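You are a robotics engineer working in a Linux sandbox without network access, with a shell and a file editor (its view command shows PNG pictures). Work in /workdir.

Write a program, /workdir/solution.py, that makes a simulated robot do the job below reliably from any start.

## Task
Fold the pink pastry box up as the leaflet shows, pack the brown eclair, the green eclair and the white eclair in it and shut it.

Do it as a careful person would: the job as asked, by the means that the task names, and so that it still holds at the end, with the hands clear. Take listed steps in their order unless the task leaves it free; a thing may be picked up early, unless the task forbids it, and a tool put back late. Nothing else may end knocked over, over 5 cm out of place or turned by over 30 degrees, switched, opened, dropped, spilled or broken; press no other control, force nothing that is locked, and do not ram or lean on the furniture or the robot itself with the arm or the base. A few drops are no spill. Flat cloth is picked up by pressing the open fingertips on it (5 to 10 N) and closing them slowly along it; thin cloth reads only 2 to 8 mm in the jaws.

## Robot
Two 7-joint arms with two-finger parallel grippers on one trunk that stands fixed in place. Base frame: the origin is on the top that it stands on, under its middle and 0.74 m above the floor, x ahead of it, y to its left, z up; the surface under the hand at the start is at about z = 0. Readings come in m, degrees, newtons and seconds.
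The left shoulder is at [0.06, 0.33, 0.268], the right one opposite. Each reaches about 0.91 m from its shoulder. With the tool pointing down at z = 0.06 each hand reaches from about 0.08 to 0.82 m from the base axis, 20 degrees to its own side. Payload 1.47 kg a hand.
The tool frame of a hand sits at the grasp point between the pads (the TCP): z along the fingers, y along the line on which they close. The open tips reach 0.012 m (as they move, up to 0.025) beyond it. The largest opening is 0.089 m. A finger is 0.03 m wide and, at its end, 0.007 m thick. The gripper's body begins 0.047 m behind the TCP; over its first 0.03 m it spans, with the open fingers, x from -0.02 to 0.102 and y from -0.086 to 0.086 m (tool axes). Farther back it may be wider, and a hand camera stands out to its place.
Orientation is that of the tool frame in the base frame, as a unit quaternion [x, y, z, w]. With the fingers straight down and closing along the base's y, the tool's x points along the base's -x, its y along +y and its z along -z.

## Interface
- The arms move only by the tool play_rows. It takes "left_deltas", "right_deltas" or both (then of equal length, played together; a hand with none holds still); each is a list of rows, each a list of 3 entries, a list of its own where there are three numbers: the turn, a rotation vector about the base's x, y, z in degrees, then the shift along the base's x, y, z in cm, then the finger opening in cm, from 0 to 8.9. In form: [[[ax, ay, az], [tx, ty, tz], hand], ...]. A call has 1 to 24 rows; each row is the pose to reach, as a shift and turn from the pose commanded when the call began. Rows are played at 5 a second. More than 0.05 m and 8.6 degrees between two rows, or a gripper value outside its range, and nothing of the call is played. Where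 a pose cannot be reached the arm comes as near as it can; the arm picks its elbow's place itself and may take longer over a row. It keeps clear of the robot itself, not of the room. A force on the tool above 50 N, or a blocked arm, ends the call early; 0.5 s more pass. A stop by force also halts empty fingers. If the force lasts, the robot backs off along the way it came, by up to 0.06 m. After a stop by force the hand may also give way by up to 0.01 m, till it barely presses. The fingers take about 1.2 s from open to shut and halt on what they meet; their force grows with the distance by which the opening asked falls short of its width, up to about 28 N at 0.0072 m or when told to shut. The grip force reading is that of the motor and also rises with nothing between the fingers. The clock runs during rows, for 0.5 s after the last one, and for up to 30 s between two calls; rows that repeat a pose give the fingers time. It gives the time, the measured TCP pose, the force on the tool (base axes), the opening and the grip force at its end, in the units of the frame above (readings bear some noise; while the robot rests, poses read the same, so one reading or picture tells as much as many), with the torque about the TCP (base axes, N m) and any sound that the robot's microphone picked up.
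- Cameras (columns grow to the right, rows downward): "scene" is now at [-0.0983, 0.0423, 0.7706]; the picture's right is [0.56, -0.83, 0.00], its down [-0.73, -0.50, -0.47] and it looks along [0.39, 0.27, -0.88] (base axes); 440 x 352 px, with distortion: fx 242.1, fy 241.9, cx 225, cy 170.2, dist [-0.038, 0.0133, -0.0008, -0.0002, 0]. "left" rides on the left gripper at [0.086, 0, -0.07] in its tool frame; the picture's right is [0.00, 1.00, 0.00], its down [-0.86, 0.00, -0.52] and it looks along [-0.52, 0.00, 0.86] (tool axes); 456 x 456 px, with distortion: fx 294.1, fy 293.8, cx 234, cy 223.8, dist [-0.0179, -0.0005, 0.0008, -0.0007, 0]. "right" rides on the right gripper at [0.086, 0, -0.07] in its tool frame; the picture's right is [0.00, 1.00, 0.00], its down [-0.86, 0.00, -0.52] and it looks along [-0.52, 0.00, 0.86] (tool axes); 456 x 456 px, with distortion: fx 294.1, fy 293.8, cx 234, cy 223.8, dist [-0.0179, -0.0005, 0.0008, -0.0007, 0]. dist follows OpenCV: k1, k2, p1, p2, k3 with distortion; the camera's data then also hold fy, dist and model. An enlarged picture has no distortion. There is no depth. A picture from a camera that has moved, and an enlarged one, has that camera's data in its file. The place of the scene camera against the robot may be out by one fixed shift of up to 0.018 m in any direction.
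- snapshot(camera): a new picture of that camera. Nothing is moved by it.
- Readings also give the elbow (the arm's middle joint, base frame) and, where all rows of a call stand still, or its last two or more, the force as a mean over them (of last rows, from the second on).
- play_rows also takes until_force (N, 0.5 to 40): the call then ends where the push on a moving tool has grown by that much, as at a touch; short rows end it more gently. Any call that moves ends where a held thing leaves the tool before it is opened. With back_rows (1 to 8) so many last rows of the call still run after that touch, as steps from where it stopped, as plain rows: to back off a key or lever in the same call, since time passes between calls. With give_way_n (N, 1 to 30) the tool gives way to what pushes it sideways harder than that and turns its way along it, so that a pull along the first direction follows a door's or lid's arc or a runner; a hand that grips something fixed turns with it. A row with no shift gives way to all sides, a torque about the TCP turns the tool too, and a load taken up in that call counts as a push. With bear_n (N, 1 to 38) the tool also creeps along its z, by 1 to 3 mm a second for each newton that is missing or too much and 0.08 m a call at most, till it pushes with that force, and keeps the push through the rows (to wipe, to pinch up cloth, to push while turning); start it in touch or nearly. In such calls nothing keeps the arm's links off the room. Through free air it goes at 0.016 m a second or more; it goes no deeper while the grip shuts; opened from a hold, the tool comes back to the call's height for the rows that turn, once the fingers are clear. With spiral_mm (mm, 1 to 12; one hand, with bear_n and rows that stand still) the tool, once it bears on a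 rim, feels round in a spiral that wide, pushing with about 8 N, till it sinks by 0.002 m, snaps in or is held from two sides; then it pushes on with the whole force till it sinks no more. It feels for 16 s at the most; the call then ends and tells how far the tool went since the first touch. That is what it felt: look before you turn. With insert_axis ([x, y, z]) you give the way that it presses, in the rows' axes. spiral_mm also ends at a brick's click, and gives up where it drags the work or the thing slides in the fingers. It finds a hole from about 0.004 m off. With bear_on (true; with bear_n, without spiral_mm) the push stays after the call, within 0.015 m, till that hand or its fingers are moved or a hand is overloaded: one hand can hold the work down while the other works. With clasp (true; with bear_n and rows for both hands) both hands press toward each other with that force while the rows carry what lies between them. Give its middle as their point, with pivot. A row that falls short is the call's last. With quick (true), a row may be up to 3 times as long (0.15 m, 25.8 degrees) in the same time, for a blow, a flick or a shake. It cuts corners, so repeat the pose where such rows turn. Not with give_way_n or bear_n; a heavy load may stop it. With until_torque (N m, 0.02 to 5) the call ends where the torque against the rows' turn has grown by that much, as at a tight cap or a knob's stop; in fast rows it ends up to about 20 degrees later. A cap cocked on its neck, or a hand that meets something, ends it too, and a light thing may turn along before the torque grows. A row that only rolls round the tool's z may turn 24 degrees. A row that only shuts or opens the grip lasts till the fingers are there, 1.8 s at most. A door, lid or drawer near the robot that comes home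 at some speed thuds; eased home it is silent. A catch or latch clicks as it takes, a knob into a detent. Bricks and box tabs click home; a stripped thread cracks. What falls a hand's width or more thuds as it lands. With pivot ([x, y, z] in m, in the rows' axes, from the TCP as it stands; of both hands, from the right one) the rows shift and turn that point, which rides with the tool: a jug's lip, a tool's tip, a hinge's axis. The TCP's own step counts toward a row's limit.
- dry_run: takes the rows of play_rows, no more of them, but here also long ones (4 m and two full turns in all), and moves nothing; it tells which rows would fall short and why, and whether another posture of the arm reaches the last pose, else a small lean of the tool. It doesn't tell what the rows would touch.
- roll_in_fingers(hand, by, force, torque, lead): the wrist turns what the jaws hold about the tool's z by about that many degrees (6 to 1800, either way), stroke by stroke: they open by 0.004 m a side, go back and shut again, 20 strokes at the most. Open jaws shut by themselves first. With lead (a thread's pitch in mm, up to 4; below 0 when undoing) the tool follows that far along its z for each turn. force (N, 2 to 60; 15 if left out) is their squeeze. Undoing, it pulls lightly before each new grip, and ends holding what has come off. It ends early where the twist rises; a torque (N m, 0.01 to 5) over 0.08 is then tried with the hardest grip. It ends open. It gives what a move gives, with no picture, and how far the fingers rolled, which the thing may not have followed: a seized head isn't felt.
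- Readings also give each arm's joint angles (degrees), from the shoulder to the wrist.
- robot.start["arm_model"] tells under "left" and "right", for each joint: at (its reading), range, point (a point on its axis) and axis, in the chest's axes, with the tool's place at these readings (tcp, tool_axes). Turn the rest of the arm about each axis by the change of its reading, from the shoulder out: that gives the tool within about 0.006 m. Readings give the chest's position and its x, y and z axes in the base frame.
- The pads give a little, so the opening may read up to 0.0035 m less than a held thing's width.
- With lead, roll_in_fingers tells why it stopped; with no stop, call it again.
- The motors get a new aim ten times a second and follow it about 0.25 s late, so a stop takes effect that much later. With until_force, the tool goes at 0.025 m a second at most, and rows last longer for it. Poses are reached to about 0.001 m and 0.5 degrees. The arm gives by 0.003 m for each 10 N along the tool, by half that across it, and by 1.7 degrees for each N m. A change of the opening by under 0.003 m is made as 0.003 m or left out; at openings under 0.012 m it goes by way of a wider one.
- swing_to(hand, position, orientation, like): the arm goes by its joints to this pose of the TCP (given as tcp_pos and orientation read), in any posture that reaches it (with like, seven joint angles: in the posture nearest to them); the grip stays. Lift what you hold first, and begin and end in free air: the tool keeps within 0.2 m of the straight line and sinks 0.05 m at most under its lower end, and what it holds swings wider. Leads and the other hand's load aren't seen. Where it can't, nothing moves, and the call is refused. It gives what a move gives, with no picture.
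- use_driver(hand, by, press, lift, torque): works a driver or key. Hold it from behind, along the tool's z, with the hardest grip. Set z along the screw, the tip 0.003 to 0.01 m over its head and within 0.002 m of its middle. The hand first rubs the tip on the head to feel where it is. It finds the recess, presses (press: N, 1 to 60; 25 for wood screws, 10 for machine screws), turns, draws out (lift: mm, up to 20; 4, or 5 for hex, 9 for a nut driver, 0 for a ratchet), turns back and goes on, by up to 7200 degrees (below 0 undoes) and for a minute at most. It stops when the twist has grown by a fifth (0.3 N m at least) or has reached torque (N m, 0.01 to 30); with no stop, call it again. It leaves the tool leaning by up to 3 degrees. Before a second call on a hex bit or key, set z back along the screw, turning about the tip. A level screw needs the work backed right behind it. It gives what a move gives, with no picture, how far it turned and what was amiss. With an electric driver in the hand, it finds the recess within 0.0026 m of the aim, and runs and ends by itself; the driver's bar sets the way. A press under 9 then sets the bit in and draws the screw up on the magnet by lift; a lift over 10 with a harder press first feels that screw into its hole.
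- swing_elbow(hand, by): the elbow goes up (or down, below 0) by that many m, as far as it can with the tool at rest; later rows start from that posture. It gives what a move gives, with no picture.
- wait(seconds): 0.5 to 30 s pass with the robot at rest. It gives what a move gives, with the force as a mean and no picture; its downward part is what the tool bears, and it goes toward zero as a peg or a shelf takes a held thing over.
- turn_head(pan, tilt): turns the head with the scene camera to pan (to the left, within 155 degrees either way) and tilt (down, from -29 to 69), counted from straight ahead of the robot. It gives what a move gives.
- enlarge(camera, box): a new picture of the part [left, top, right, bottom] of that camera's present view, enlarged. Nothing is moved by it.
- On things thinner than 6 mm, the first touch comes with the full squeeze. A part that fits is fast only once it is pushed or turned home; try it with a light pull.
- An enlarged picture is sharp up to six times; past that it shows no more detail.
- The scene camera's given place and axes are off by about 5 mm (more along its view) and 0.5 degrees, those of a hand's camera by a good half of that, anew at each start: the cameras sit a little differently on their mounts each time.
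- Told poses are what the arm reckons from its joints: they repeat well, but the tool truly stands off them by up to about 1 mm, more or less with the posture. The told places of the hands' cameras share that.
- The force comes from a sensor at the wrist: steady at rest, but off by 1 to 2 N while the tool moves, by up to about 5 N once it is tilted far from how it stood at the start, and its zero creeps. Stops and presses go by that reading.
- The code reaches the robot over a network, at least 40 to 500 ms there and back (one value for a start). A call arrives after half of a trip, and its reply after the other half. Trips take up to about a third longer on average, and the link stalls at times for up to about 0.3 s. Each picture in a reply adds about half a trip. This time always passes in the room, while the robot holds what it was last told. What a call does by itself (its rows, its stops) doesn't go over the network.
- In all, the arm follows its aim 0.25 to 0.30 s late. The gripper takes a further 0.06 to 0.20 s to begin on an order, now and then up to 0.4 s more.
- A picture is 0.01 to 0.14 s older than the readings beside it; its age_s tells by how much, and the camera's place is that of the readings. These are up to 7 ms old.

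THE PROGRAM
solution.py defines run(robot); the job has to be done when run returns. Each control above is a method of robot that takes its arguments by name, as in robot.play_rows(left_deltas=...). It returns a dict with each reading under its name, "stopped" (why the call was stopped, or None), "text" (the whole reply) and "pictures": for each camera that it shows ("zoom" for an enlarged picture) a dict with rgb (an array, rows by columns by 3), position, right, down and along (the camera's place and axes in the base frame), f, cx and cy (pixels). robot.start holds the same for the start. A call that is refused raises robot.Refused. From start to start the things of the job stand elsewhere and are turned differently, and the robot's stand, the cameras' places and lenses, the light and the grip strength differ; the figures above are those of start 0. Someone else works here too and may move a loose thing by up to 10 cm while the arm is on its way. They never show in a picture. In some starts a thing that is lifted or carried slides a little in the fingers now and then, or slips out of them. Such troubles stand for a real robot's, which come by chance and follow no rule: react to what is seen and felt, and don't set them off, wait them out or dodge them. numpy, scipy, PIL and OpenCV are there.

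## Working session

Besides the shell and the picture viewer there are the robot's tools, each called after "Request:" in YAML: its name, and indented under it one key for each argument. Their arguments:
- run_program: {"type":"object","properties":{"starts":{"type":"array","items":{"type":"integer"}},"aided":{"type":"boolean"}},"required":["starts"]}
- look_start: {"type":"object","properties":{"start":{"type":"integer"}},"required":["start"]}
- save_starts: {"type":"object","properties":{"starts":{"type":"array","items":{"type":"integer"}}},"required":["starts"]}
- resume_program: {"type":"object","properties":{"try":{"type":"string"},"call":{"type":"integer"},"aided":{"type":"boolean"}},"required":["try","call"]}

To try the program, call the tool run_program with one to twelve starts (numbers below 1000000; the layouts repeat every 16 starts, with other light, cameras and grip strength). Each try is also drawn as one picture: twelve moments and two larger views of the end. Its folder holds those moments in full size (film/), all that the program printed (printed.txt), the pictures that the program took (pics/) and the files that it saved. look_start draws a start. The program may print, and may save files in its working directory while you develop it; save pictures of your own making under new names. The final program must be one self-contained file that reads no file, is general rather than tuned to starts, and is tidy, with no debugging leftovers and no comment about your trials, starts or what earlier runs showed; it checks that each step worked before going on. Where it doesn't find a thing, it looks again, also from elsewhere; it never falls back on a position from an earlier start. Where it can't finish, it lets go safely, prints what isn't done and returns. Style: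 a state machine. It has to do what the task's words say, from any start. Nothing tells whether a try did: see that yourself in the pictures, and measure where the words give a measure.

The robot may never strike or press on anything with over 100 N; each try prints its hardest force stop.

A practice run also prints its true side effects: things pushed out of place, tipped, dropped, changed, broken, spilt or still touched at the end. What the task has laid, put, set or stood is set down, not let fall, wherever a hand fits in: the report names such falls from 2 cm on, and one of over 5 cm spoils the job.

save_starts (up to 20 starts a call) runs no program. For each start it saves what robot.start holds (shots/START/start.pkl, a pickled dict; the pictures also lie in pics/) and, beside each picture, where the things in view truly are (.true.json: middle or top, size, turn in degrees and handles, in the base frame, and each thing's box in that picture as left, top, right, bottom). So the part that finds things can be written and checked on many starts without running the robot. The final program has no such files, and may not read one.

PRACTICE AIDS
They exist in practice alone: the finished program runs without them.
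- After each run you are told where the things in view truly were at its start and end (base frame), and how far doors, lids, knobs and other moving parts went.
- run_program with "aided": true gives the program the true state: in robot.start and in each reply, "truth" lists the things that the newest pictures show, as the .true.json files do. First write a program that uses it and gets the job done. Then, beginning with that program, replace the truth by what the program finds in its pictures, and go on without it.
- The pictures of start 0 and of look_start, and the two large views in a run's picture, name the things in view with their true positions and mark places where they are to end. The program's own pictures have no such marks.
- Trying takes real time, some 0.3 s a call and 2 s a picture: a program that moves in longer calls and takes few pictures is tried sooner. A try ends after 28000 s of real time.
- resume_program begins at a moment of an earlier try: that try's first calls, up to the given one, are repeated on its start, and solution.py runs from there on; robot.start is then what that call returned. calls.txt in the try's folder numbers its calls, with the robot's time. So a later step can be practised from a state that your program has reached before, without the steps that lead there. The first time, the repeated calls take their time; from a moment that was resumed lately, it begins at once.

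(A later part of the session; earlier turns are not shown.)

```bash
cd /workdir && ls && wc -l src/*.py dev/*.py && cat src/a_geometry.py src/b_arm.py
```

```text
__pycache__
build.sh
dev
dry.py
fake.py
last.sh
lay.py
mk.sh
mont.py
pics
runs
shots
solution.py
src
start0
topdown.py
util.py
view
  145 src/a_geometry.py
  141 src/b_arm.py
   97 src/c_rig.py
  219 src/d_plan.py
  380 src/f_fold.py
   53 dev/base0.py
   19 dev/e1.py
   28 dev/e2.py
   40 dev/e3.py
   26 dev/e4.py
   38 dev/e5.py
   43 dev/e6.py
  134 dev/h.py
   66 dev/kin0.py
   40 dev/s1.py
   27 dev/t1.py
   13 dev/t2.py
    3 dev/t3.py
   12 dev/t4.py
   11 dev/t5.py
   11 dev/t6.py
   21 dev/t7.py
    9 dev/t8.py
   28 dev/t9.py
 1604 total
"""Folds the pastry box as its leaflet shows, packs the three eclairs and shuts the lid."""
import itertools
import re

import cv2
import numpy as np
from scipy import ndimage, optimize
from scipy.spatial.transform import Rotation

HANDS = ("left", "right")
OTHER = {"left": "right", "right": "left"}
X, Y, Z = np.eye(3)


class Trouble(Exception):
    """A step did not go as it should; the state machine decides what follows."""


# ---------------------------------------------------------------- geometry

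def unit(v):
    v = np.asarray(v, float)
    return v / np.linalg.norm(v, axis=-1, keepdims=True)


def length(v):
    return np.sqrt(np.einsum("...i,...i", v, v))


def turn(axis, degrees):
    return Rotation.from_rotvec(unit(axis) * np.radians(degrees)).as_matrix()


def heading(degrees):
    return turn(Z, degrees)[:, 0]


def bearing(v):
    return np.degrees(np.arctan2(v[1], v[0]))


def wrap(degrees, period=360):
    return (degrees + period / 2) % period - period / 2


def transposed(m):
    return np.swapaxes(m, -1, -2)


def apply(m, v):
    return (m @ np.asarray(v)[..., None])[..., 0]


def pointing_down(yaw, lean=0.0, toward=0.0):
    """Tool axes with the camera side at `yaw` and the wrist leaning to the bearing `toward`."""
    return turn(heading(toward + 90), lean) @ turn(Z, yaw) @ np.diag([1.0, -1.0, -1.0])


class Place:
    """Where a thing stands on the table: a point and a yaw."""

    def __init__(self, x, y, yaw):
        self.origin = np.array([x, y, 0.0])
        self.yaw = yaw
        self.axes = turn(Z, yaw)

    def to_base(self, points):
        return np.asarray(points) @ self.axes.T + self.origin

    def to_local(self, points):
        return (np.asarray(points) - self.origin) @ self.axes

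    def moved(self, dx, dy, dyaw=0.0):
        return Place(self.origin[0] + dx, self.origin[1] + dy, self.yaw + dyaw)


def block_distance(points, low, high):
    beyond = np.maximum(np.asarray(low) - points, points - np.asarray(high))
    return length(np.maximum(beyond, 0)) + np.minimum(beyond.max(-1), 0)


# ---------------------------------------------------------------- the box
# Box frame: origin under the middle of the floor, x to the right side, y to the lid.

CARD = 0.003


class Panel:
    """A stiff piece of the blank: its outline when flat and the crease that it hangs on."""

    def __init__(self, parent, crease, outward, outline):
        self.parent = parent
        self.pivot = np.array([crease[0] / 1000, crease[1] / 1000, CARD / 2])
        self.outward = np.array([*outward, 0.0])
        self.axis = np.cross(self.outward, Z)
        self.outline = np.array([[x / 1000, y / 1000, CARD / 2] for x, y in outline])
        if np.cross(self.outline, np.roll(self.outline, -1, 0))[:, 2].sum() < 0:
            self.outline = self.outline[::-1]
        self.low = self.outline.min(0) - Z * CARD / 2
        self.high = self.outline.max(0) + Z * CARD / 2
        self.depth = ((self.outline - self.pivot) @ self.outward).max()


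def blank_panels():
    """The cut of the blank, in mm."""
    def mirrored(half):
        return half + [(-x, y) for x, y in reversed(half)]

    panels = {
        "floor": Panel(None, (0, 0), (0, 1), mirrored([(76.5, -69), (76.5, 69)])),
        "front wall": Panel("floor", (0, -69), (0, -1), mirrored([(78, -69), (78, -121)])),
        "wall top": Panel("front wall", (0, -121), (0, -1), mirrored([(74, -121), (74, -128)])),
        "inner wall": Panel("wall top", (0, -128), (0, -1), mirrored(
            [(73.5, -128), (71, -177), (59, -177), (57, -179.5), (26, -179.5), (24, -177)])),
        "back wall": Panel("floor", (0, 69), (0, 1), mirrored([(76.5, 69), (76.5, 120)])),
        "lid": Panel("back wall", (0, 120), (0, 1), mirrored([(72, 120), (72, 247.5)])),
        "lid flap": Panel("lid", (0, 247.5), (0, 1), mirrored([(66.5, 247.5), (56, 290)])),
    }
    for word, s in (("left", -1), ("right", 1)):
        side = word + " side"
        panels[side] = Panel("floor", (76.5 * s, 0), (s, 0), [
            (x * s, y) for x, y in [(76.5, -66), (127.5, -66), (127.5, 66), (76.5, 66)]])
        for end, e in (("front", -1), ("back", 1)):
            panels[f"{word} {end} ear"] = Panel(side, (76.5 * s, 66 * e), (0, e), [
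                (x * s, y * e) for x, y in
                [(79.5, 66), (125.5, 66), (125.5, 105), (115.5, 125), (79.5, 125)]])
        panels[word + " lid wing"] = Panel("lid", (72 * s, 184), (s, 0), [
            (x * s, y) for x, y in [(72, 126), (80.5, 127.5), (89, 133), (98, 142.5), (106.5, 156),
                                    (114.5, 173), (114.5, 224), (72, 241.5)]])
    return panels


PANELS = blank_panels()


def panel_frames(angles):
    """For each panel the turn and shift that take its flat points to the folded box frame."""
    frames = {None: (np.eye(3), np.zeros(3))}
    for name, panel in PANELS.items():
        axes, shift = frames[panel.parent]
        fold = turn(panel.axis, angles.get(name, 0.0))
        frames[name] = (axes @ fold, shift + axes @ (panel.pivot - fold @ panel.pivot))
    del frames[None]
    return frames


# ---------------------------------------------------------------- the arms

SHOULDER = {"left": np.array([0.06, 0.33, 0.268]), "right": np.array([0.06, -0.33, 0.268])}
JOINT_SIGN = {"left": np.array([-1.0, 1, -1, 1, -1, 1, -1]), "right": np.ones(7)}
JOINT_LOW = np.array([-175.0, -116, -175, -3, -175, -95, -175])
JOINT_HIGH = np.array([175.0, 118, 175, 181, 175, 178, 175])
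UPPER_ARM = np.array([0.0525, 0, 0.293])
FOREARM = np.array([-0.0775, 0, 0.3425])
WRIST_TO_TCP = np.array([-0.076, 0, 0.2468])
JOINT_STIFFNESS = np.array([1500, 1500, 600, 600, 600, 600, 600])
FINGER_HALF_WIDTH = 0.015
FINGER_THICKNESS = 0.0055

# Link number, two end points, radius (mm) and sphere count of the left arm's hull.
ARM_HULL = [
    (0, (0, 0, -245), (0, 0, -120), 52, 4), (1, (0, 5, -75), (0, 25, 0), 52, 3),
    (1, (0, -30, 0), (0, -30, 0), 52, 1), (2, (0, -83, 0), (0, -83, 100), 49, 3),
    (2, (0, -40, 105), (0, 0, 110), 48, 2), (2, (0, 0, 160), (0, 0, 210), 49, 2),
    (3, (25, -10, 250), (52, -20, 293), 49, 2), (3, (52, 28, 293), (52, 28, 293), 46, 1),
    (4, (0, 72, 0), (-77, 72, 80), 44, 3), (4, (-77, 35, 90), (-77, 35, 90), 44, 1),
    (4, (-77, 0, 95), (-77, 0, 220), 44, 4), (5, (0, 45, -85), (0, 55, 0), 39, 3),
    (6, (0, -10, 0), (0, 20, 0), 44, 2), (6, (-38, -3, 0), (-38, -3, 0), 44, 1),
    (6, (-76, 0, -15), (-76, 0, 97), 43, 4),
]
ARM_LINK = np.array([link for link, _, _, _, n in ARM_HULL for _ in range(n)])
ARM_CENTRE = np.vstack([np.linspace(a, b, n) for _, a, b, _, n in ARM_HULL]) / 1000
HAND_RADIUS = [37, 37, 40, 40, 24, 14, 29, 17, 17, 15, 15, 15, 15]
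RADIUS = np.array([r for _, _, _, r, n in ARM_HULL for _ in range(n)] + HAND_RADIUS) / 1000
LINK = np.concatenate([ARM_LINK, np.full(len(HAND_RADIUS), 7)])
MOVING = slice(4, None)
PALM = slice(len(ARM_LINK), -4)
FINGERS = slice(-4, None)


def tip_reach(gap):
    """How far the fingertips stand beyond the TCP; the linkage swings them on an arc."""
    return np.sqrt(0.055 ** 2 - (gap / 2 - 0.009) ** 2) - 0.0299


def hand_centres(gap):
    tip, half = tip_reach(gap), gap / 2
    body = [(0, 0.018, -0.08), (0, -0.018, -0.08), (0, 0.01, -0.115), (0, -0.01, -0.115),
            (0.093, 0, -0.082), (0.06, 0, -0.103), (-0.042, 0, -0.1)]
    jaw = [(0.036 + 0.78 * half, tip - 0.073), (half + 0.005, tip - 0.036), (half + 0.003, tip - 0.012)]
    return np.array(body + [(0, s * y, z) for y, z in jaw for s in (1, -1)])


def about(axis, radians):
    """Stacks of turns about a coordinate axis (1 for y, 2 for z)."""
    i, j = (axis + 1) % 3, (axis + 2) % 3
    m = np.zeros(np.shape(radians) + (3, 3))
    m[..., axis, axis] = 1
    m[..., i, i] = m[..., j, j] = np.cos(radians)
    m[..., j, i] = np.sin(radians)
    m[..., i, j] = -m[..., j, i]
    return m


class Postures:
    """Forward kinematics of one arm for a stack of joint readings."""

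    def __init__(self, hand, joints):
        self.hand = hand
        angles = np.radians(np.atleast_2d(joints)) * JOINT_SIGN[hand] + np.pi * np.eye(7)[6]
        axes = [np.tile(np.eye(3), (len(angles), 1, 1))]
        for i in range(7):
            axes.append(axes[-1] @ about(1 if i % 2 else 2, angles[:, i]))
        shoulder = np.tile(SHOULDER[hand], (len(angles), 1))
        self.elbow = shoulder + axes[3] @ UPPER_ARM
        wrist = self.elbow + axes[4] @ FOREARM
        self.tcp = wrist + axes[6] @ WRIST_TO_TCP
        self.tool = axes[7]
        self.axes = np.stack(axes, 1)
        self.origins = np.stack([shoulder] * 4 + [self.elbow, wrist, wrist, self.tcp], 1)

    def jacobian(self):
        spin = np.stack([self.axes[:, i + 1, :, 1 if i % 2 else 2] for i in range(7)], 1)
        spin = spin * JOINT_SIGN[self.hand][:, None]
        return transposed(np.concatenate([np.cross(spin, self.tcp[:, None] - self.origins[:, 1:]), spin], 2))

    def give(self):
        """How far the tool gives under a force, in m for each N."""
        jac, along = self.jacobian()[:, :3], self.tool[:, :, 2:]
        return jac / JOINT_STIFFNESS @ transposed(jac) + 1.4e-4 * np.eye(3) + 1e-4 * along @ transposed(along)

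    def spheres(self, gap):
        mirror = [1, 1 if self.hand == "left" else -1, 1]
        local = np.vstack([ARM_CENTRE * mirror, hand_centres(gap)])
        parts = [local[LINK == i] @ transposed(self.axes[:, i]) + self.origins[:, i, None] for i in range(8)]
        return np.concatenate(parts, 1)


def joint_margin(joints):
    return np.minimum(joints - JOINT_LOW, JOINT_HIGH - joints).min(-1)


def solve_postures(hand, points, tools, step=8):
    """All postures, by steps of the last joint, for a stack of poses; also the pose of each."""
    t7 = np.radians(np.arange(-164.0, 165, step))
    wrist_axes = np.reshape(tools, (-1, 1, 3, 3)) @ about(2, -t7 - np.pi)
    span = np.reshape(points, (-1, 1, 3)) - wrist_axes @ WRIST_TO_TCP - SHOULDER[hand]
    a, b = length(UPPER_ARM), length(FOREARM)
    bend = np.arctan2(UPPER_ARM[0], UPPER_ARM[2]) - np.arctan2(FOREARM[0], FOREARM[2])
    found = []
    with np.errstate(invalid="ignore"):
        t4 = np.arccos((length(span) ** 2 - a * a - b * b) / (2 * a * b)) + bend
        u = about(1, -t4) @ UPPER_ARM + FOREARM
        v = apply(transposed(wrist_axes), span)
        roll = np.arcsin(-v[..., 1] / u[..., 0])
        for t5, s in itertools.product((roll, np.pi - roll), (1, -1)):
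            t6 = np.arctan2(u[..., 0] * np.cos(t5), u[..., 2]) - np.arctan2(v[..., 0], v[..., 2])
            m = wrist_axes @ about(1, -t6) @ about(2, -t5) @ about(1, -t4)
            found.append(np.stack([np.arctan2(s * m[..., 1, 2], s * m[..., 0, 2]), s * np.arccos(m[..., 2, 2]),
                                   np.arctan2(s * m[..., 2, 1], -s * m[..., 2, 0]), t4, t5, t6, t7 + 0 * t4], -1))
        joints = wrap(np.degrees(np.concatenate(found, 1)) * JOINT_SIGN[hand])
        good = joint_margin(joints) > 8
    return joints[good], np.nonzero(good)[0]


def follow(hand, joints, points, tools):
    """The postures that the controller takes for nearby poses: the least joint motion."""
    for _ in range(8):
        arm = Postures(hand, joints)
        twist = np.cross(transposed(arm.tool), transposed(tools)).sum(-2) / 2
        miss = np.concatenate([points - arm.tcp, twist], 1)
        size = length(miss * [1, 1, 1, 0.2, 0.2, 0.2])
        miss *= 0.035 / np.maximum(size, 0.035)[:, None]
        jac = arm.jacobian()
        pull = np.linalg.solve(jac @ transposed(jac) + 1e-5 * np.eye(6), miss[..., None])
        joints = joints + np.degrees(transposed(jac) @ pull)[..., 0]
        if size.max() < 0.003:
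            break
    return joints, size < 0.003


def hull_gap(a, radius_a, b, radius_b):
    """The least distance between two (stacks of) sets of spheres."""
    squared = length(a)[..., :, None] ** 2 + length(b)[..., None, :] ** 2 - 2 * a @ transposed(b)
    return (np.sqrt(np.maximum(squared, 0)) - radius_a[:, None] - radius_b).min((-1, -2))
```

```bash
cd /workdir && cat src/c_rig.py src/d_plan.py
```

```text
TOUCHED = "as much as was asked"
PARTED = "held thing left the tool"


class Rig:
    """The robot's calls in terms of absolute poses; keeps the newest readings."""

    def __init__(self, robot):
        self.robot = robot
        self.reading = robot.start
        self.aim = {hand: self.pose(hand) for hand in HANDS}
        self.gap = {hand: float(np.clip(self.opening(hand), 0, 0.089)) for hand in HANDS}
        self.heard = ""
        self.carrying = False

    def pose(self, hand):
        return (np.array(self.reading[hand + "_tcp_pos"]),
                Rotation.from_quat(self.reading[hand + "_orientation"]).as_matrix())

    def joints(self, hand):
        return np.array(self.reading[hand + "_joint angles"], float)

    def force(self, hand):
        return np.array(self.reading.get(hand + "_mean force", self.reading[hand + "_force"]))

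    def opening(self, hand):
        return self.reading[hand + "_finger_gap"]

    def spheres(self, hand):
        return Postures(hand, self.joints(hand)).spheres(self.gap[hand])[0]

    def give(self, hand):
        return Postures(hand, self.joints(hand)).give()[0]

    def call(self, name, **arguments):
        """Makes a call; gives the reason if it was stopped."""
        try:
            self.reading = getattr(self.robot, name)(**arguments)
        except self.robot.Refused as refusal:
            self.aim = {hand: self.pose(hand) for hand in HANDS}
            raise Trouble(f"{name} was refused: {refusal}")
        self.heard += self.reading["text"]
        stopped = self.reading["stopped"] or ""
        if stopped:
            self.aim = {hand: self.pose(hand) for hand in HANDS}
            if TOUCHED not in stopped and (PARTED not in stopped or self.carrying):
                raise Trouble(stopped)
        return stopped

    def play(self, tracks, **options):
        """Plays each hand's track of (point, tool, gap) as rows; tells whether a touch ended them."""
        done, count = 0, len(next(iter(tracks.values())))
        while done < count:
            parts = {hand: track[done:done + 24] for hand, track in tracks.items()}
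            for hand, part in parts.items():
                point, tool = self.aim[hand]
                options[hand + "_deltas"] = [[Rotation.from_matrix(t @ tool.T).as_rotvec(degrees=True).tolist(),
                                              ((p - point) * 100).tolist(), float(g * 100)] for p, t, g in part]
                self.aim[hand], self.gap[hand] = part[-1][:2], float(part[-1][2])
            stopped = self.call("play_rows", **options)
            if TOUCHED in stopped:
                return True
            if any(hand + " hand out of reach" in self.reading["text"] for hand in tracks):
                self.aim.update({hand: self.pose(hand) for hand in tracks})
                raise Trouble("a hand fell short")
            row = re.search(r"row (\d+)", stopped)
            done += max(int(row[1]) - 2, 0) if row else 24
        return False

    def through(self, hand, points, tool=None, gap=None, step=0.02, rows=1, **options):
        """Goes along straight lines through the points, `step` m a row at most."""
        point, old = self.aim[hand]
        tool = old if tool is None else tool
        gap = self.gap[hand] if gap is None else gap
        track = []
        for goal in np.reshape(points, (-1, 3)):
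            twist = Rotation.from_matrix(tool @ old.T).as_rotvec()
            n = int(max(rows, np.ceil(length(goal - point) / step), np.ceil(np.degrees(length(twist)) / 7)))
            track += [(point + (goal - point) * k / n, Rotation.from_rotvec(twist * k / n).as_matrix() @ old, gap)
                      for k in range(1, n + 1)]
            point, old = goal, tool
        return self.play({hand: track}, **options)

    def shift(self, hand, by, **options):
        return self.through(hand, self.aim[hand][0] + by, **options)

    def grip(self, hand, gap):
        if abs(gap - self.gap[hand]) > 1e-4:
            self.shift(hand, 0 * Z, gap=gap)

    def swing(self, hand, joints):
        arm = Postures(hand, joints)
        self.call("swing_to", hand=hand, position=arm.tcp[0].tolist(), like=[float(q) for q in joints],
                  orientation=Rotation.from_matrix(arm.tool[0]).as_quat().tolist())
        self.aim[hand] = (arm.tcp[0], arm.tool[0])


# ---------------------------------------------------------------- planning

LEAFLET = np.array([0.21, 0.0965, 0.265])    # half width, half depth, height
TRAY = np.array([0.105, 0.07, 0.032])
PILLAR_RADIUS = 0.06
POST = np.array([[0, 0, 0.02], [0.02, 0, 0.07], [-0.06, 0, 0.05]]
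                + [[-0.03 - 0.07 * t, 0, 0.11 + 0.66 * t] for t in np.linspace(0, 1, 17)] + [[-0.12, 0, 0.8]])
POST_RADIUS = np.array([0.062, 0.055, 0.06] + [0.038] * 17 + [0.1])


class World:
    """What is known of the things on the table."""

    def __init__(self):
        self.box = self.leaflet = self.tray = self.table = None
        self.angles = dict.fromkeys(PANELS, 0.0)

    def leaflet_distance(self, points):
        local = self.leaflet.to_local(points)
        face = (local + Y * LEAFLET[1]) @ unit([0, -LEAFLET[2], 2 * LEAFLET[1]])
        return np.maximum(block_distance(local, -LEAFLET, LEAFLET), face - 0.004)

    def tray_distance(self, points):
        return block_distance(self.tray.to_local(points), -TRAY, TRAY)

    def wall_distance(self, points):
        return 0.72 - np.abs(points[..., 1])

    def room_gap(self, hand, spheres):
        """Clearance of an arm from itself and from all but the box and the other arm."""
        centres = spheres[:, MOVING]
        near = np.minimum(self.leaflet_distance(centres), self.tray_distance(centres))
        pillar = block_distance(centres, SHOULDER[OTHER[hand]] * [1, 1, 0], SHOULDER[OTHER[hand]]) - PILLAR_RADIUS
        near = np.minimum(np.minimum(near, pillar), self.wall_distance(centres))
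        return np.min([
            (near - RADIUS[MOVING]).min(1),
            (spheres[:, 4:-4, 2] - RADIUS[4:-4]).min(1),
            hull_gap(centres, RADIUS[MOVING], POST, POST_RADIUS),
            hull_gap(spheres[:, LINK <= 2], RADIUS[LINK <= 2], spheres[:, LINK >= 5], RADIUS[LINK >= 5]),
            hull_gap(spheres[:, (LINK == 3) | (LINK == 4)], RADIUS[(LINK == 3) | (LINK == 4)],
                     spheres[:, LINK == 7], RADIUS[LINK == 7])], 0)


def card_gap(box, frames, spheres, part):
    """Clearance of a part of the hand from the panels of the box."""
    local = box.to_local(spheres[:, part])
    return np.min([(block_distance((local - shift) @ axes, PANELS[name].low, PANELS[name].high)
                    - RADIUS[part]).min(1) for name, (axes, shift) in frames.items()], 0)


class Way:
    """One way for a hand to do its share of a step: TCP points in the box frame, from free air."""

    def __init__(self, points, tool, gap, cost=0.0, **details):
        self.points = np.array(points)
        self.tools = np.broadcast_to(tool, (len(points), 3, 3))
        self.tool = self.tools[0]
        self.gap = gap
        self.cost = cost
        self.__dict__.update(details)


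class Choice:
    """A way together with the hand and the postures that carry it out."""

    def __init__(self, hand, way, joints, cost):
        self.hand, self.way, self.joints, self.cost = hand, way, joints, cost
        self.spheres = Postures(hand, joints).spheres(way.gap)


def tightness(gap, wanted=0.03):
    return 3 * np.maximum(1 - gap / wanted, 0) ** 2


def choices(world, box, angles, hand, now, ways, most=40, worked=()):
    """The best postures in which one arm can go the ways, with the box at the given place."""
    points = box.to_base([way.points for way in ways])
    tools = box.axes @ np.array([way.tools for way in ways])
    frames = {name: frame for name, frame in panel_frames(angles).items() if name not in worked}
    joints, which = solve_postures(hand, points[:, 0], tools[:, 0])
    cost = np.array([way.cost for way in ways])[which] + length((joints - now) * [1, 1, 1, 1, 1, 1, 0.6]) / 250
    track, worst = joints[:, None], np.zeros(len(joints))
    for k in range(points.shape[1]):
        good = np.ones(len(joints), bool)
        if k and len(joints):
            joints, good = follow(hand, joints, points[which, k], tools[which, k])
            track = np.concatenate([track, joints[:, None]], 1)
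        if not len(joints):
            return []
        arm = Postures(hand, joints)
        spheres = arm.spheres(ways[0].gap)
        gap = world.room_gap(hand, spheres)
        jac = arm.jacobian() * np.array([1, 1, 1, 0.25, 0.25, 0.25])[:, None]
        agility = np.sqrt(np.abs(np.linalg.eigvalsh(jac @ transposed(jac))[:, 0]))
        good &= (gap > 0.008) & (joint_margin(joints) > 8) & (agility > 0.025)
        good &= card_gap(box, frames, spheres, PALM) > 0.001
        worst = np.maximum(worst, tightness(gap) + tightness(joint_margin(joints), 25) + tightness(agility, 0.07)
                           + 2 * np.maximum(0.5 - arm.elbow[:, 2], 0))
        joints, which, cost, track, worst = (a[good] for a in (joints, which, cost, track, worst))
    kept = []
    for i in np.argsort(cost + worst):
        if all(which[i] != which[j] or np.abs(track[i, 0] - track[j, 0]).max() > 40 for j in kept):
            kept.append(i)
            if len(kept) == most:
                break
    return [Choice(hand, ways[which[i]], track[i], cost[i] + worst[i]) for i in kept]


def best_team(workers, holders):
    """The cheapest pair of choices that keep clear of each other, and its cost."""
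    best = (np.inf, None)
    if holders:
        held = np.array([holder.spheres[:, MOVING] for holder in holders])
        costs = np.array([holder.cost for holder in holders])
        for worker in workers:
            if worker.cost + costs[0] > best[0]:
                break
            work, r = worker.spheres[:, MOVING], RADIUS[MOVING]
            gap = np.min([hull_gap(held[:, -1], r, spheres, r) for spheres in work]
                         + [hull_gap(held[:, 0], r, work[k], r) for k in (0, -1)], 0)
            total = np.where(gap > 0.008, worker.cost + costs + tightness(gap), np.inf)
            if total.min() < best[0]:
                best = (total.min(), [worker, holders[total.argmin()]])
    return best


class Route:
    """Finds a way by the joints for one arm while the other stands still."""

    def __init__(self, world, hand, gap, other_spheres, start, goal):
        self.world, self.hand, self.gap, self.other = world, hand, gap, other_spheres
        self.frames = panel_frames(world.angles)
        self.ends = np.array([start, goal])
        self.end_gaps = self.clearance(self.ends)

    def clearance(self, joints):
        spheres = Postures(self.hand, joints).spheres(self.gap)
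        return np.min([self.world.room_gap(self.hand, spheres),
                       hull_gap(spheres[:, MOVING], RADIUS[MOVING], self.other, RADIUS),
                       card_gap(self.world.box, self.frames, spheres, LINK >= 6),
                       spheres[:, FINGERS, 2].min(1) - 0.02], 0)

    def free_part(self, a, b):
        """The postures from a toward b up to the first tight one, and whether that is all."""
        joints = np.linspace(a, b, int(np.abs(b - a).max() / 2.5) + 2)
        away = np.abs(joints[:, None] - self.ends).max(-1)
        wanted = np.minimum((self.end_gaps - 0.003 + away * 0.0003).min(1), 0.025)
        tight = np.nonzero(self.clearance(joints) < wanted)[0]
        return (joints[:tight[0]], False) if len(tight) else (joints, True)

    def find(self, rounds=300):
        start, goal = self.ends
        if self.free_part(start, goal)[1]:
            return [start, goal]
        random = np.random.default_rng(0)
        trees = [[[start]], [[goal]]]
        for n in range(rounds):
            target = start + (goal - start) * random.uniform(0, 1, 7) + random.normal(0, 15 + n / 6, 7)
            target = np.clip(target - random.uniform(0, 30) * np.eye(7)[3], JOINT_LOW + 8, JOINT_HIGH - 8)
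            halves = {}
            for side in (n % 2, 1 - n % 2):
                branch = min(trees[side], key=lambda path: length(path[-1] - target))
                part, whole = self.free_part(branch[-1], target)
                if len(part) < 4 and not whole:
                    break
                target = part[-1 if whole else -2]
                halves[side] = branch + [target]
                trees[side].append(halves[side])
            if len(halves) == 2 and whole:
                return self.shortened(halves[0] + halves[1][-2::-1], random)
        return None

    def shortened(self, path, random):
        for _ in range(40):
            if len(path) == 2:
                break
            i = random.integers(1, len(path) - 1)
            nearer = path[i] + ((path[i - 1] + path[i + 1]) / 2 - path[i]) * random.uniform(0, 1, 7) ** 2
            if self.free_part(path[i - 1], path[i + 1])[1]:
                del path[i]
            elif self.free_part(path[i - 1], nearer)[1] and self.free_part(nearer, path[i + 1])[1]:
                path[i] = nearer
        return path


def rest_postures(hand, now):
    """Postures that take an arm up and out of the other's way, the nearest first."""
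    found = [np.array([swivel, lean, 0, bend, 0, 180 - lean - bend, np.clip(now[6], -150, 150)])
             for swivel in (0, -20, 20) for lean, bend in ((-25, 120), (-10, 100))]
    return sorted(found, key=lambda joints: length(joints - now))


def travel(rig, world, goals):
    """Brings one or both arms to the given postures, one after the other."""
    def routes(legs):
        at, found = {hand: rig.joints(hand) for hand in HANDS}, []
        for hand, goal in legs:
            other = Postures(OTHER[hand], at[OTHER[hand]]).spheres(rig.gap[OTHER[hand]])[0]
            found.append(Route(world, hand, rig.gap[hand], other, at[hand], goal))
            at[hand] = goal
        if min(route.end_gaps[1] for route in found) < 0.003:
            return None
        paths = list(itertools.takewhile(bool, (route.find() for route in found)))
        return paths if len(paths) == len(legs) else None

    orders = [list(order) for order in itertools.permutations(goals.items())]
    orders += [[(OTHER[order[0][0]], rest)] + order for order in orders
               for rest in rest_postures(OTHER[order[0][0]], rig.joints(OTHER[order[0][0]]))]
    for legs in orders:
        paths = routes(legs)
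        if paths:
            for (hand, _), path in zip(legs, paths):
                for a, b in zip(path, path[1:]):
                    for joints in np.linspace(a, b, int(np.abs((b - a) * [1, 1, 1, 1, 1, 1, 0.5]).max() / 50) + 2)[1:]:
                        rig.swing(hand, joints)
            return
    raise Trouble("no free way for the arms")
```

```bash
cd /workdir && cat src/f_fold.py
```

```text
# ---------------------------------------------------------------- holding and folding

ABOVE_WALLS = 0.075
EDGE_PUSH = 19


def standing_on(spots, tool, gap, normal=Z):
    """The TCP that puts the foremost part of the fingertips on a spot of a surface."""
    corners = np.array([(x * FINGER_HALF_WIDTH, y * (gap / 2 + FINGER_THICKNESS), tip_reach(gap))
                        for x in (-1, 1) for y in (-1, 1)]) @ tool.T
    return np.asarray(spots) - corners[corners @ normal < (corners @ normal).min() + 1e-4].mean(0)


def track(box, points, tools, gaps):
    """Rows for Rig.play from poses in the box frame."""
    count = len(points)
    return list(zip(box.to_base(points), box.axes @ np.broadcast_to(tools, (count, 3, 3)), np.broadcast_to(gaps, count)))


class Crease:
    """A panel's crease in the box frame, with the panel itself unfolded."""

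    def __init__(self, name, angles):
        panel = PANELS[name]
        axes, shift = panel_frames(angles)[panel.parent]
        self.pivot = axes @ panel.pivot + shift
        self.outward, self.axis, self.up = axes @ panel.outward, axes @ panel.axis, axes @ Z

    def at(self, radius, degrees, behind=CARD / 2):
        """A point on the outer face of the panel folded that far."""
        c, s = np.cos(np.radians(degrees)), np.sin(np.radians(degrees))
        return self.pivot + self.outward * (radius * c + behind * s) + self.up * (radius * s - behind * c)


def touch_down(rig, hand, point):
    """Lowers the hand to where it should touch; tells how much higher it did."""
    rig.through(hand, point + 0.005 * Z)
    if not rig.through(hand, point - 0.005 * Z, step=0.001, until_force=2):
        return 0
    return rig.aim[hand][0][2] - point[2]


def bear(rig, hand, push):
    """Pushes with a force and keeps pushing; gives how far the arm is strained by it."""
    strain = rig.give(hand) @ push
    rig.shift(hand, 0 * Z, rows=int(length(push) / 2.5), bear_n=float(push @ unit(strain)), bear_on=True,
              insert_axis=unit(strain).tolist())
    return strain


class Pressing:
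    """Holds the box down with shut fingers on one of the spots, upright or leaning away from the work."""

    def __init__(self, spots, away, force, leans=(20, 35)):
        self.spots, self.away, self.force, self.leans = spots, away, force, leans

    def ways(self, angles):
        leans = [(0, 0)] + [(lean, self.away + t) for lean in self.leans for t in (-60, 0, 60)]
        ways = []
        for spot, (lean, toward), yaw in itertools.product(self.spots, leans, range(0, 360, 45)):
            tool = pointing_down(toward + yaw, lean, toward)
            point = standing_on([*spot, CARD][:3], tool, 0)
            ways.append(Way([point + tool[:, 2] * ABOVE_WALLS / tool[2, 2], point], tool, 0.0, lean / 100))
        return ways

    def hold(self, rig, box, hand, way):
        touch_down(rig, hand, box.to_base(way.points[-1]))
        self.strain = bear(rig, hand, -self.force * (Z + 0.15 * heading(box.yaw + self.away)))

    def let_go(self, rig, box, hand, way):
        eased = rig.aim[hand][0] - self.strain
        rig.through(hand, [eased, eased + 0.015 * Z], rows=2)
        rig.aim[hand] = rig.pose(hand)
        rig.through(hand, box.to_base(way.points[0]))


class Squaring:
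    """Presses both back ears down with open fingers, which draws the sides upright."""

    # finger gap and height of the tips, in mm
    STAGES = np.array([(88, 80), (88, 70), (88, 61), (75, 55), (62, 50), (54, 46), (54, 44), (54, 44)]) / 1000

    def ways(self, angles):
        ways = []
        for yaw, lean in itertools.product((90, 270), (0, 10, 20)):
            tool = pointing_down(yaw, lean, 90)
            path = np.array([[0, 0.07, z] - tool[:, 2] * tip_reach(gap) for gap, z in self.STAGES])
            ways.append(Way(path[[0, -1]], tool, self.STAGES[0, 0], lean / 50, path=path))
        return ways

    def hold(self, rig, box, hand, way):
        rig.play({hand: track(box, way.path, way.tool, self.STAGES[:, 0])})
        peek(rig,'squared')

    def let_go(self, rig, box, hand, way):
        rig.through(hand, box.to_base(way.points[0]), step=0.008)


class Raising:
    """Lifts a flat panel by friction on its cut edge, then folds it past upright so that it stays."""

    def __init__(self, name, over, alongs, press=0):
        self.name, self.over, self.alongs, self.press = name, over, alongs, press
        self.crease = Crease(name, {})
        self.reach = PANELS[name].depth
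        self.radius = self.reach - 0.006

    def ways(self, angles):
        crease, ways = self.crease, []
        out = bearing(crease.outward)
        for along, yaw, lean in itertools.product(self.alongs, (0, 180), (0, -20, 20)):
            tool = pointing_down(out + yaw, lean, out + 90)
            offset = standing_on(crease.outward * FINGER_HALF_WIDTH, tool, 0) + crease.axis * along
            start = crease.at(self.reach + 0.01, 0)
            end = crease.at(self.reach + 0.01, self.over * 0.47)
            spots = [start + ABOVE_WALLS * Z, start, crease.at(self.radius, 45), crease.at(self.radius, 90),
                     crease.at(self.radius, self.over), end + 0.025 * Z]
            ways.append(Way(spots + offset, tool, 0.0, abs(lean) / 60, offset=offset))
        return ways

    def feel_edge(self, rig, box, hand, way):
        """Touches the table and the edge; gives the map from card points to TCP points."""
        error = Z * (touch_down(rig, hand, box.to_base(way.points[1])) - 0.0002)
        edge, outward = box.to_base(self.crease.at(self.reach, 0) + way.offset) + error, box.axes @ self.crease.outward
        rig.shift(hand, 0.0005 * Z)
        for _ in range(3):
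            touched = rig.through(hand, edge - 0.006 * outward + 0.0006 * Z, box.axes @ way.tool, step=0.001, until_force=2.5)
            early = (rig.aim[hand][0] - edge) @ outward
            if early < 0.0025:
                break
        error = error + outward * early * touched
        log('   edge error',error*1e3)
        return lambda points: box.to_base(points + way.offset) + error

    def squeezed_arc(self, rig, box, hand, crease, reach, push=EDGE_PUSH):
        """The first 48 degrees of the edge's way, with the push that makes it follow."""
        give = box.axes.T @ rig.give(hand) @ box.axes
        return [crease.at(reach, a) + give @ (push * (crease.at(0, a) - crease.at(1, a)) - Z * (a == 0))
                for a in (0, 0, 0, 5, 12, 21, 30, 39, 48)]

    def do(self, rig, box, hand, way):
        place = self.feel_edge(rig, box, hand, way)
        path = self.squeezed_arc(rig, box, hand, self.crease, self.reach)
        path += [self.crease.at(self.radius - 0.002 * (a < 70 or a > 125), a) for a in (*np.linspace(57, self.over, 12), self.over)]
        if self.press:
            give = box.axes.T @ rig.give(hand) @ box.axes
            push = give @ (self.crease.at(0, self.over, 0) - self.crease.at(0, self.over, self.press))
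            path += [path[-1] + push * share for share in (0.4, 0.8, 1, 1)]
        rig.through(hand, place(path))
        peek(rig,'over')
        self.withdraw(rig, box, hand, way, place)

    def withdraw(self, rig, box, hand, way, place):
        path = [self.crease.at(self.radius, a) for a in np.linspace(self.over, self.over * 0.47, 6)[1:]]
        path.append(self.crease.at(self.reach + 0.01, self.over * 0.47))
        rig.through(hand, [*place(path), box.to_base(way.points[-1])])


class RaisingFront(Raising):
    """The front wall hangs behind two more creases: its edge is first bent off the table."""

    def __init__(self):
        super().__init__("front wall", 103, (0,))
        self.reach, self.radius = 0.108, 0.089

    def do(self, rig, box, hand, way):
        place = self.feel_edge(rig, box, hand, way)
        top = Crease("wall top", {})
        top.pivot = top.pivot - 0.0035 * Y
        path = self.squeezed_arc(rig, box, hand, top, 0.0525)
        path += [top.at(0.045, 56), top.at(0.045, 56), top.at(0.07, 45), top.at(0.062, 2), top.at(0.062, 2)]
        rig.through(hand, place(path))
        peek(rig,'bent')
        lift = [self.crease.at(0.102, a) - 0.012 * Z for a in np.linspace(8, 80, 12)]
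        curl = [Y * y + Z * z for y, z in ((-0.055, 0.09), (-0.04, 0.087), (-0.028, 0.078), (-0.024, 0.067))]
        rig.through(hand, place(lift + curl + curl[-1:]), step=0.008)
        peek(rig,'over')
        rig.through(hand, place(curl[::-1] + [Y * -0.115 + Z * 0.085, Y * -0.115 + Z * 0.12]))


def lid_frame(back, lid=0):
    return panel_frames({"back wall": back, "lid": lid})["lid"]


class Lifting:
    """Takes the lid by a wing and swings it off the table with the back wall."""

    name = "back wall"
    GAP = 0.024

    def ways(self, angles):
        ways = []
        for word, yaw, lean in itertools.product(HANDS, (90, 270), (22, 35, 48)):
            wing = Crease(word + " lid wing", {})
            tool = turn(wing.axis, 8) @ pointing_down(yaw, lean, 90)
            point = wing.at(0.026, 97, 0) + 0.01 * Y - tool[:, 2] * tip_reach(0)
            poses = [(axes @ point + shift, axes @ tool) for axes, shift in map(lid_frame, np.linspace(0, 60, 16))]
            keys = [(point + 0.05 * Z, tool), *poses[::3], (poses[-1][0] + 0.02 * Z, poses[-1][1])]
            ways.append(Way(*zip(*keys), self.GAP, poses=poses))
        return ways

    def do(self, rig, box, hand, way):
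        rig.through(hand, box.to_base(way.points[1]))
        rig.grip(hand, 0)
        rig.play({hand: track(box, *zip(*way.poses), 0.0)})
        peek(rig,'over')
        rig.grip(hand, self.GAP)
        rig.through(hand, box.to_base(way.points[-1]))


def on_panel(name, angles, radius, tool):
    """The TCP that puts shut fingertips on the middle line of a panel's outer face."""
    axes, shift = panel_frames(angles)[name]
    return standing_on(axes @ (PANELS[name].pivot + radius * Y - CARD / 2 * Z) + shift, tool, 0, -axes[:, 2])


class Pushing:
    """Gets under the end of the lid and pushes the back wall upright."""

    name = "back wall"
    # angles of the back wall and the lid, and where on the lid the finger bears
    STAGES = [(50, 3, 0.115), (68, 5, 0.114), (85, 8, 0.112), (90, 18, 0.11)]

    def tools(self):
        return [pointing_down(*choice) for choice in itertools.product(range(0, 360, 90), (20, 35, 48), (55, 90, 125))]

    def paths(self, angles):
        under = min(angles["back wall"] + 0.7 * angles["lid"] - 6, 36)
        stages = [(under, 0, 0.145), (under, 0, 0.118), (under / 2 + 25, 0, 0.116)] + self.STAGES
        for tool in self.tools():
            path = np.array([on_panel("lid", {"back wall": back, "lid": lid}, radius, tool) for back, lid, radius in stages])
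            wedge = under + np.degrees(np.arctan2(-tool[1, 2], -tool[2, 2]))
            if wedge > 42 and path[1, 2] > standing_on(0.002 * Z, tool, 0)[2]:
                yield tool, path

    def ways(self, angles):
        return [Way([path[0] - 0.06 * tool[:, 2], *path[::2], path[3] - 0.05 * tool[:, 2]], tool, 0.0, abs(tool[0, 2]), path=path)
                for tool, path in self.paths(angles)]

    def do(self, rig, box, hand, way):
        rig.through(hand, box.to_base([*way.path, *way.path[:2:-1], way.points[-1]]), step=0.012)


class Shutting(Pushing):
    """Pushes the lid over, then spans its crease: one finger presses, the other backs the box."""

    name = "lid"
    STAGES = Pushing.STAGES + [(90, 32, 0.102), (90, 45, 0.094), (90, 57, 0.084)]
    GAP = 0.085

    def tools(self):
        return [pointing_down(yaw, 33, 90) for yaw in (0, 180)]

    def astride(self, tool, lid):
        across = np.cross(X, tool[:, 2]) * self.GAP / 2
        ahead = 2 * across[1] - CARD
        height = (CARD / 2 + ahead * np.cos(np.radians(lid))) / np.sin(np.radians(lid))
        return Crease("lid", {"back wall": 90}).pivot - ahead * Y + height * Z + across - tool[:, 2] * tip_reach(self.GAP)

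    def ways(self, angles):
        return [Way([path[0] - 0.06 * tool[:, 2], *path[::2], *(self.astride(tool, lid) for lid in (64, 92, 55))],
                    tool, 0.0, path=path) for tool, path in self.paths(angles)]


class Tucking(Pressing):
    """Holds the front wall down while the lid comes over, then bends the flap in behind it."""

    # angles of the lid and the flap, and where on the flap the finger bears
    BEND = [(64, 30, 0.034), (64, 45, 0.034), (64, 60, 0.033), (64, 74, 0.031), (64, 88, 0.029), (64, 102, 0.027),
            (64, 116, 0.026)]
    LEAD = [(lid, 118, 0.026) for lid in (66, 68, 70, 72, 74, 75)]

    GAP = 0.017

    def __init__(self):
        super().__init__([(0, -0.066, 0.046)], 90, 12)

    def hold(self, rig, box, hand, way):
        rig.through(hand, box.to_base(way.points[-1] + 0.006 * Z))
        rig.through(hand, box.to_base(way.points[-1] - 0.008 * Z), step=0.002, until_force=4)
        self.strain = bear(rig, hand, -self.force * Z)

    def on_flap(self, tool, lid, flap, wanted):
        """As near to the flap's edge as the front wall lets the finger come."""
        for radius in np.arange(wanted, 0.016, -0.001):
            point = on_panel("lid flap", {"back wall": 90, "lid": lid, "lid flap": flap}, radius, tool)
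            if point[2] > standing_on(0.057 * Z, tool, 0)[2]:
                return point
        return None

    def ways(self, angles):
        ways = []
        for yaw, lean, toward in itertools.product((0, 180), (54,), (-90, -100, -80)):
            tool = pointing_down(yaw, lean, toward)
            point = self.spots[0] - tool[:, 2] * tip_reach(self.GAP)
            path = [self.on_flap(tool, *stage) for stage in self.BEND + self.LEAD]
            if path[-1] is not None:
                ways.append(Way([point - 0.07 * tool[:, 2], point], tool, self.GAP, abs(toward + 90) / 30, path=np.array(path)))
        return ways


class Sweeping:
    """Swings an ear of a raised side inward with an upright finger."""

    def __init__(self, name, over=135):
        self.name, self.over = name, over

    def path(self, angles, tool, degrees):
        panel = PANELS[self.name]
        side, inward = Crease(panel.parent, {}), -PANELS[panel.parent].outward
        points = []
        for a, height in zip(np.radians(degrees), np.interp(degrees, (60, 130), (0.028, 0.012))):
            hinge = side.at(height, angles[panel.parent], 0) * X + panel.pivot * Y + 0.012 * Z
            ahead = inward * np.cos(a) - panel.outward * np.sin(a)
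            girth = np.abs(ahead @ tool[:, :2]) @ [FINGER_HALF_WIDTH, 0.008] + CARD / 2
            points.append(hinge + 0.036 * (panel.outward * np.cos(a) + inward * np.sin(a)) - ahead * girth)
        return np.array(points) - tool[:, 2] * tip_reach(0)

    def ways(self, angles):
        ways = []
        for yaw in range(0, 360, 30):
            tool = pointing_down(yaw)
            path = self.path(angles, tool, [angles[self.name] - 30, 50, self.over, 65])
            lift = (ABOVE_WALLS - 0.005) * Z
            ways.append(Way([path[0] + lift, *path, path[-1] + lift], tool, 0.0))
        return ways

    def do(self, rig, box, hand, way, angles):
        sweep = [*np.linspace(angles[self.name] - 30, self.over, 12), *np.linspace(self.over, 65, 5)]
        rig.through(hand, box.to_base([*self.path(angles, way.tool, sweep), way.points[-1]]), step=0.025)


class Rolling:
    """Rolls the inner wall over the ears, then takes the double wall between the fingers."""

    name = "inner wall"
    # y of the inner pad, finger gap and height of the tips, in mm
    STAGES = np.array([(-145, 0, 120), (-145, 0, 80), (-120, 0, 84), (-87, 0, 96), (-67, 0, 96), (-49, 0, 92),
                       (-42, 0, 85), (-41, 0, 74), (-40, 0, 60), (-37, 45, 60), (-38, 37, 48), (-43, 29, 36),
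                       (-49, 22, 28), (-55, 16, 22), (-62, 8, 22), (-62, 8, 22)]) / 1000

    def ways(self, angles):
        y, gap, z = self.STAGES.T
        ways = []
        for yaw, x in ((0, 0.035), (180, -0.035)):
            path = np.stack([x + 0 * y, y - gap / 2, z + tip_reach(gap)], 1)
            ways.append(Way(path[[0, 1, 5, -1]], pointing_down(yaw), 0.0, path=path))
        return ways

    def do(self, rig, box, hand, way):
        stages = np.column_stack([way.path, self.STAGES[:, 1]])
        rows = np.vstack([np.linspace(a, b, int(length(b - a) / 0.007) + 2)[1:] for a, b in zip(stages, stages[1:])])
        rig.play({hand: track(box, rows[:, :3], way.tool, rows[:, 3])})
        peek(rig,f'pinched {rig.opening(hand)}')

    def let_go(self, rig, box, hand, way):
        rig.grip(hand, 0.03)
        peek(rig,'open')
        rig.shift(hand, 0.06 * Z)


class Seating:
    """Presses on top of the double wall till its tabs click into the floor."""

    def ways(self, angles):
        ways = []
        for x, lean, off, yaw in itertools.product((-0.064, 0.064), (25, 38), (0, 25), range(0, 360, 90)):
            toward = off if x > 0 else 180 - off
            tool = pointing_down(toward + yaw, lean, toward)
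            point = standing_on([x, -0.064, 0.055], tool, 0)
            ways.append(Way([point + 0.03 * Z, point], tool, 0.0, (lean + off) / 100))
        return ways

    def do(self, rig, box, hand, way):
        point = box.to_base(way.points[-1])
        rig.through(hand, point + 0.008 * Z)
        rig.through(hand, [point - rig.give(hand) @ Z * 36] * 2, step=0.003)
        rig.through(hand, [point, box.to_base(way.points[0])])
```

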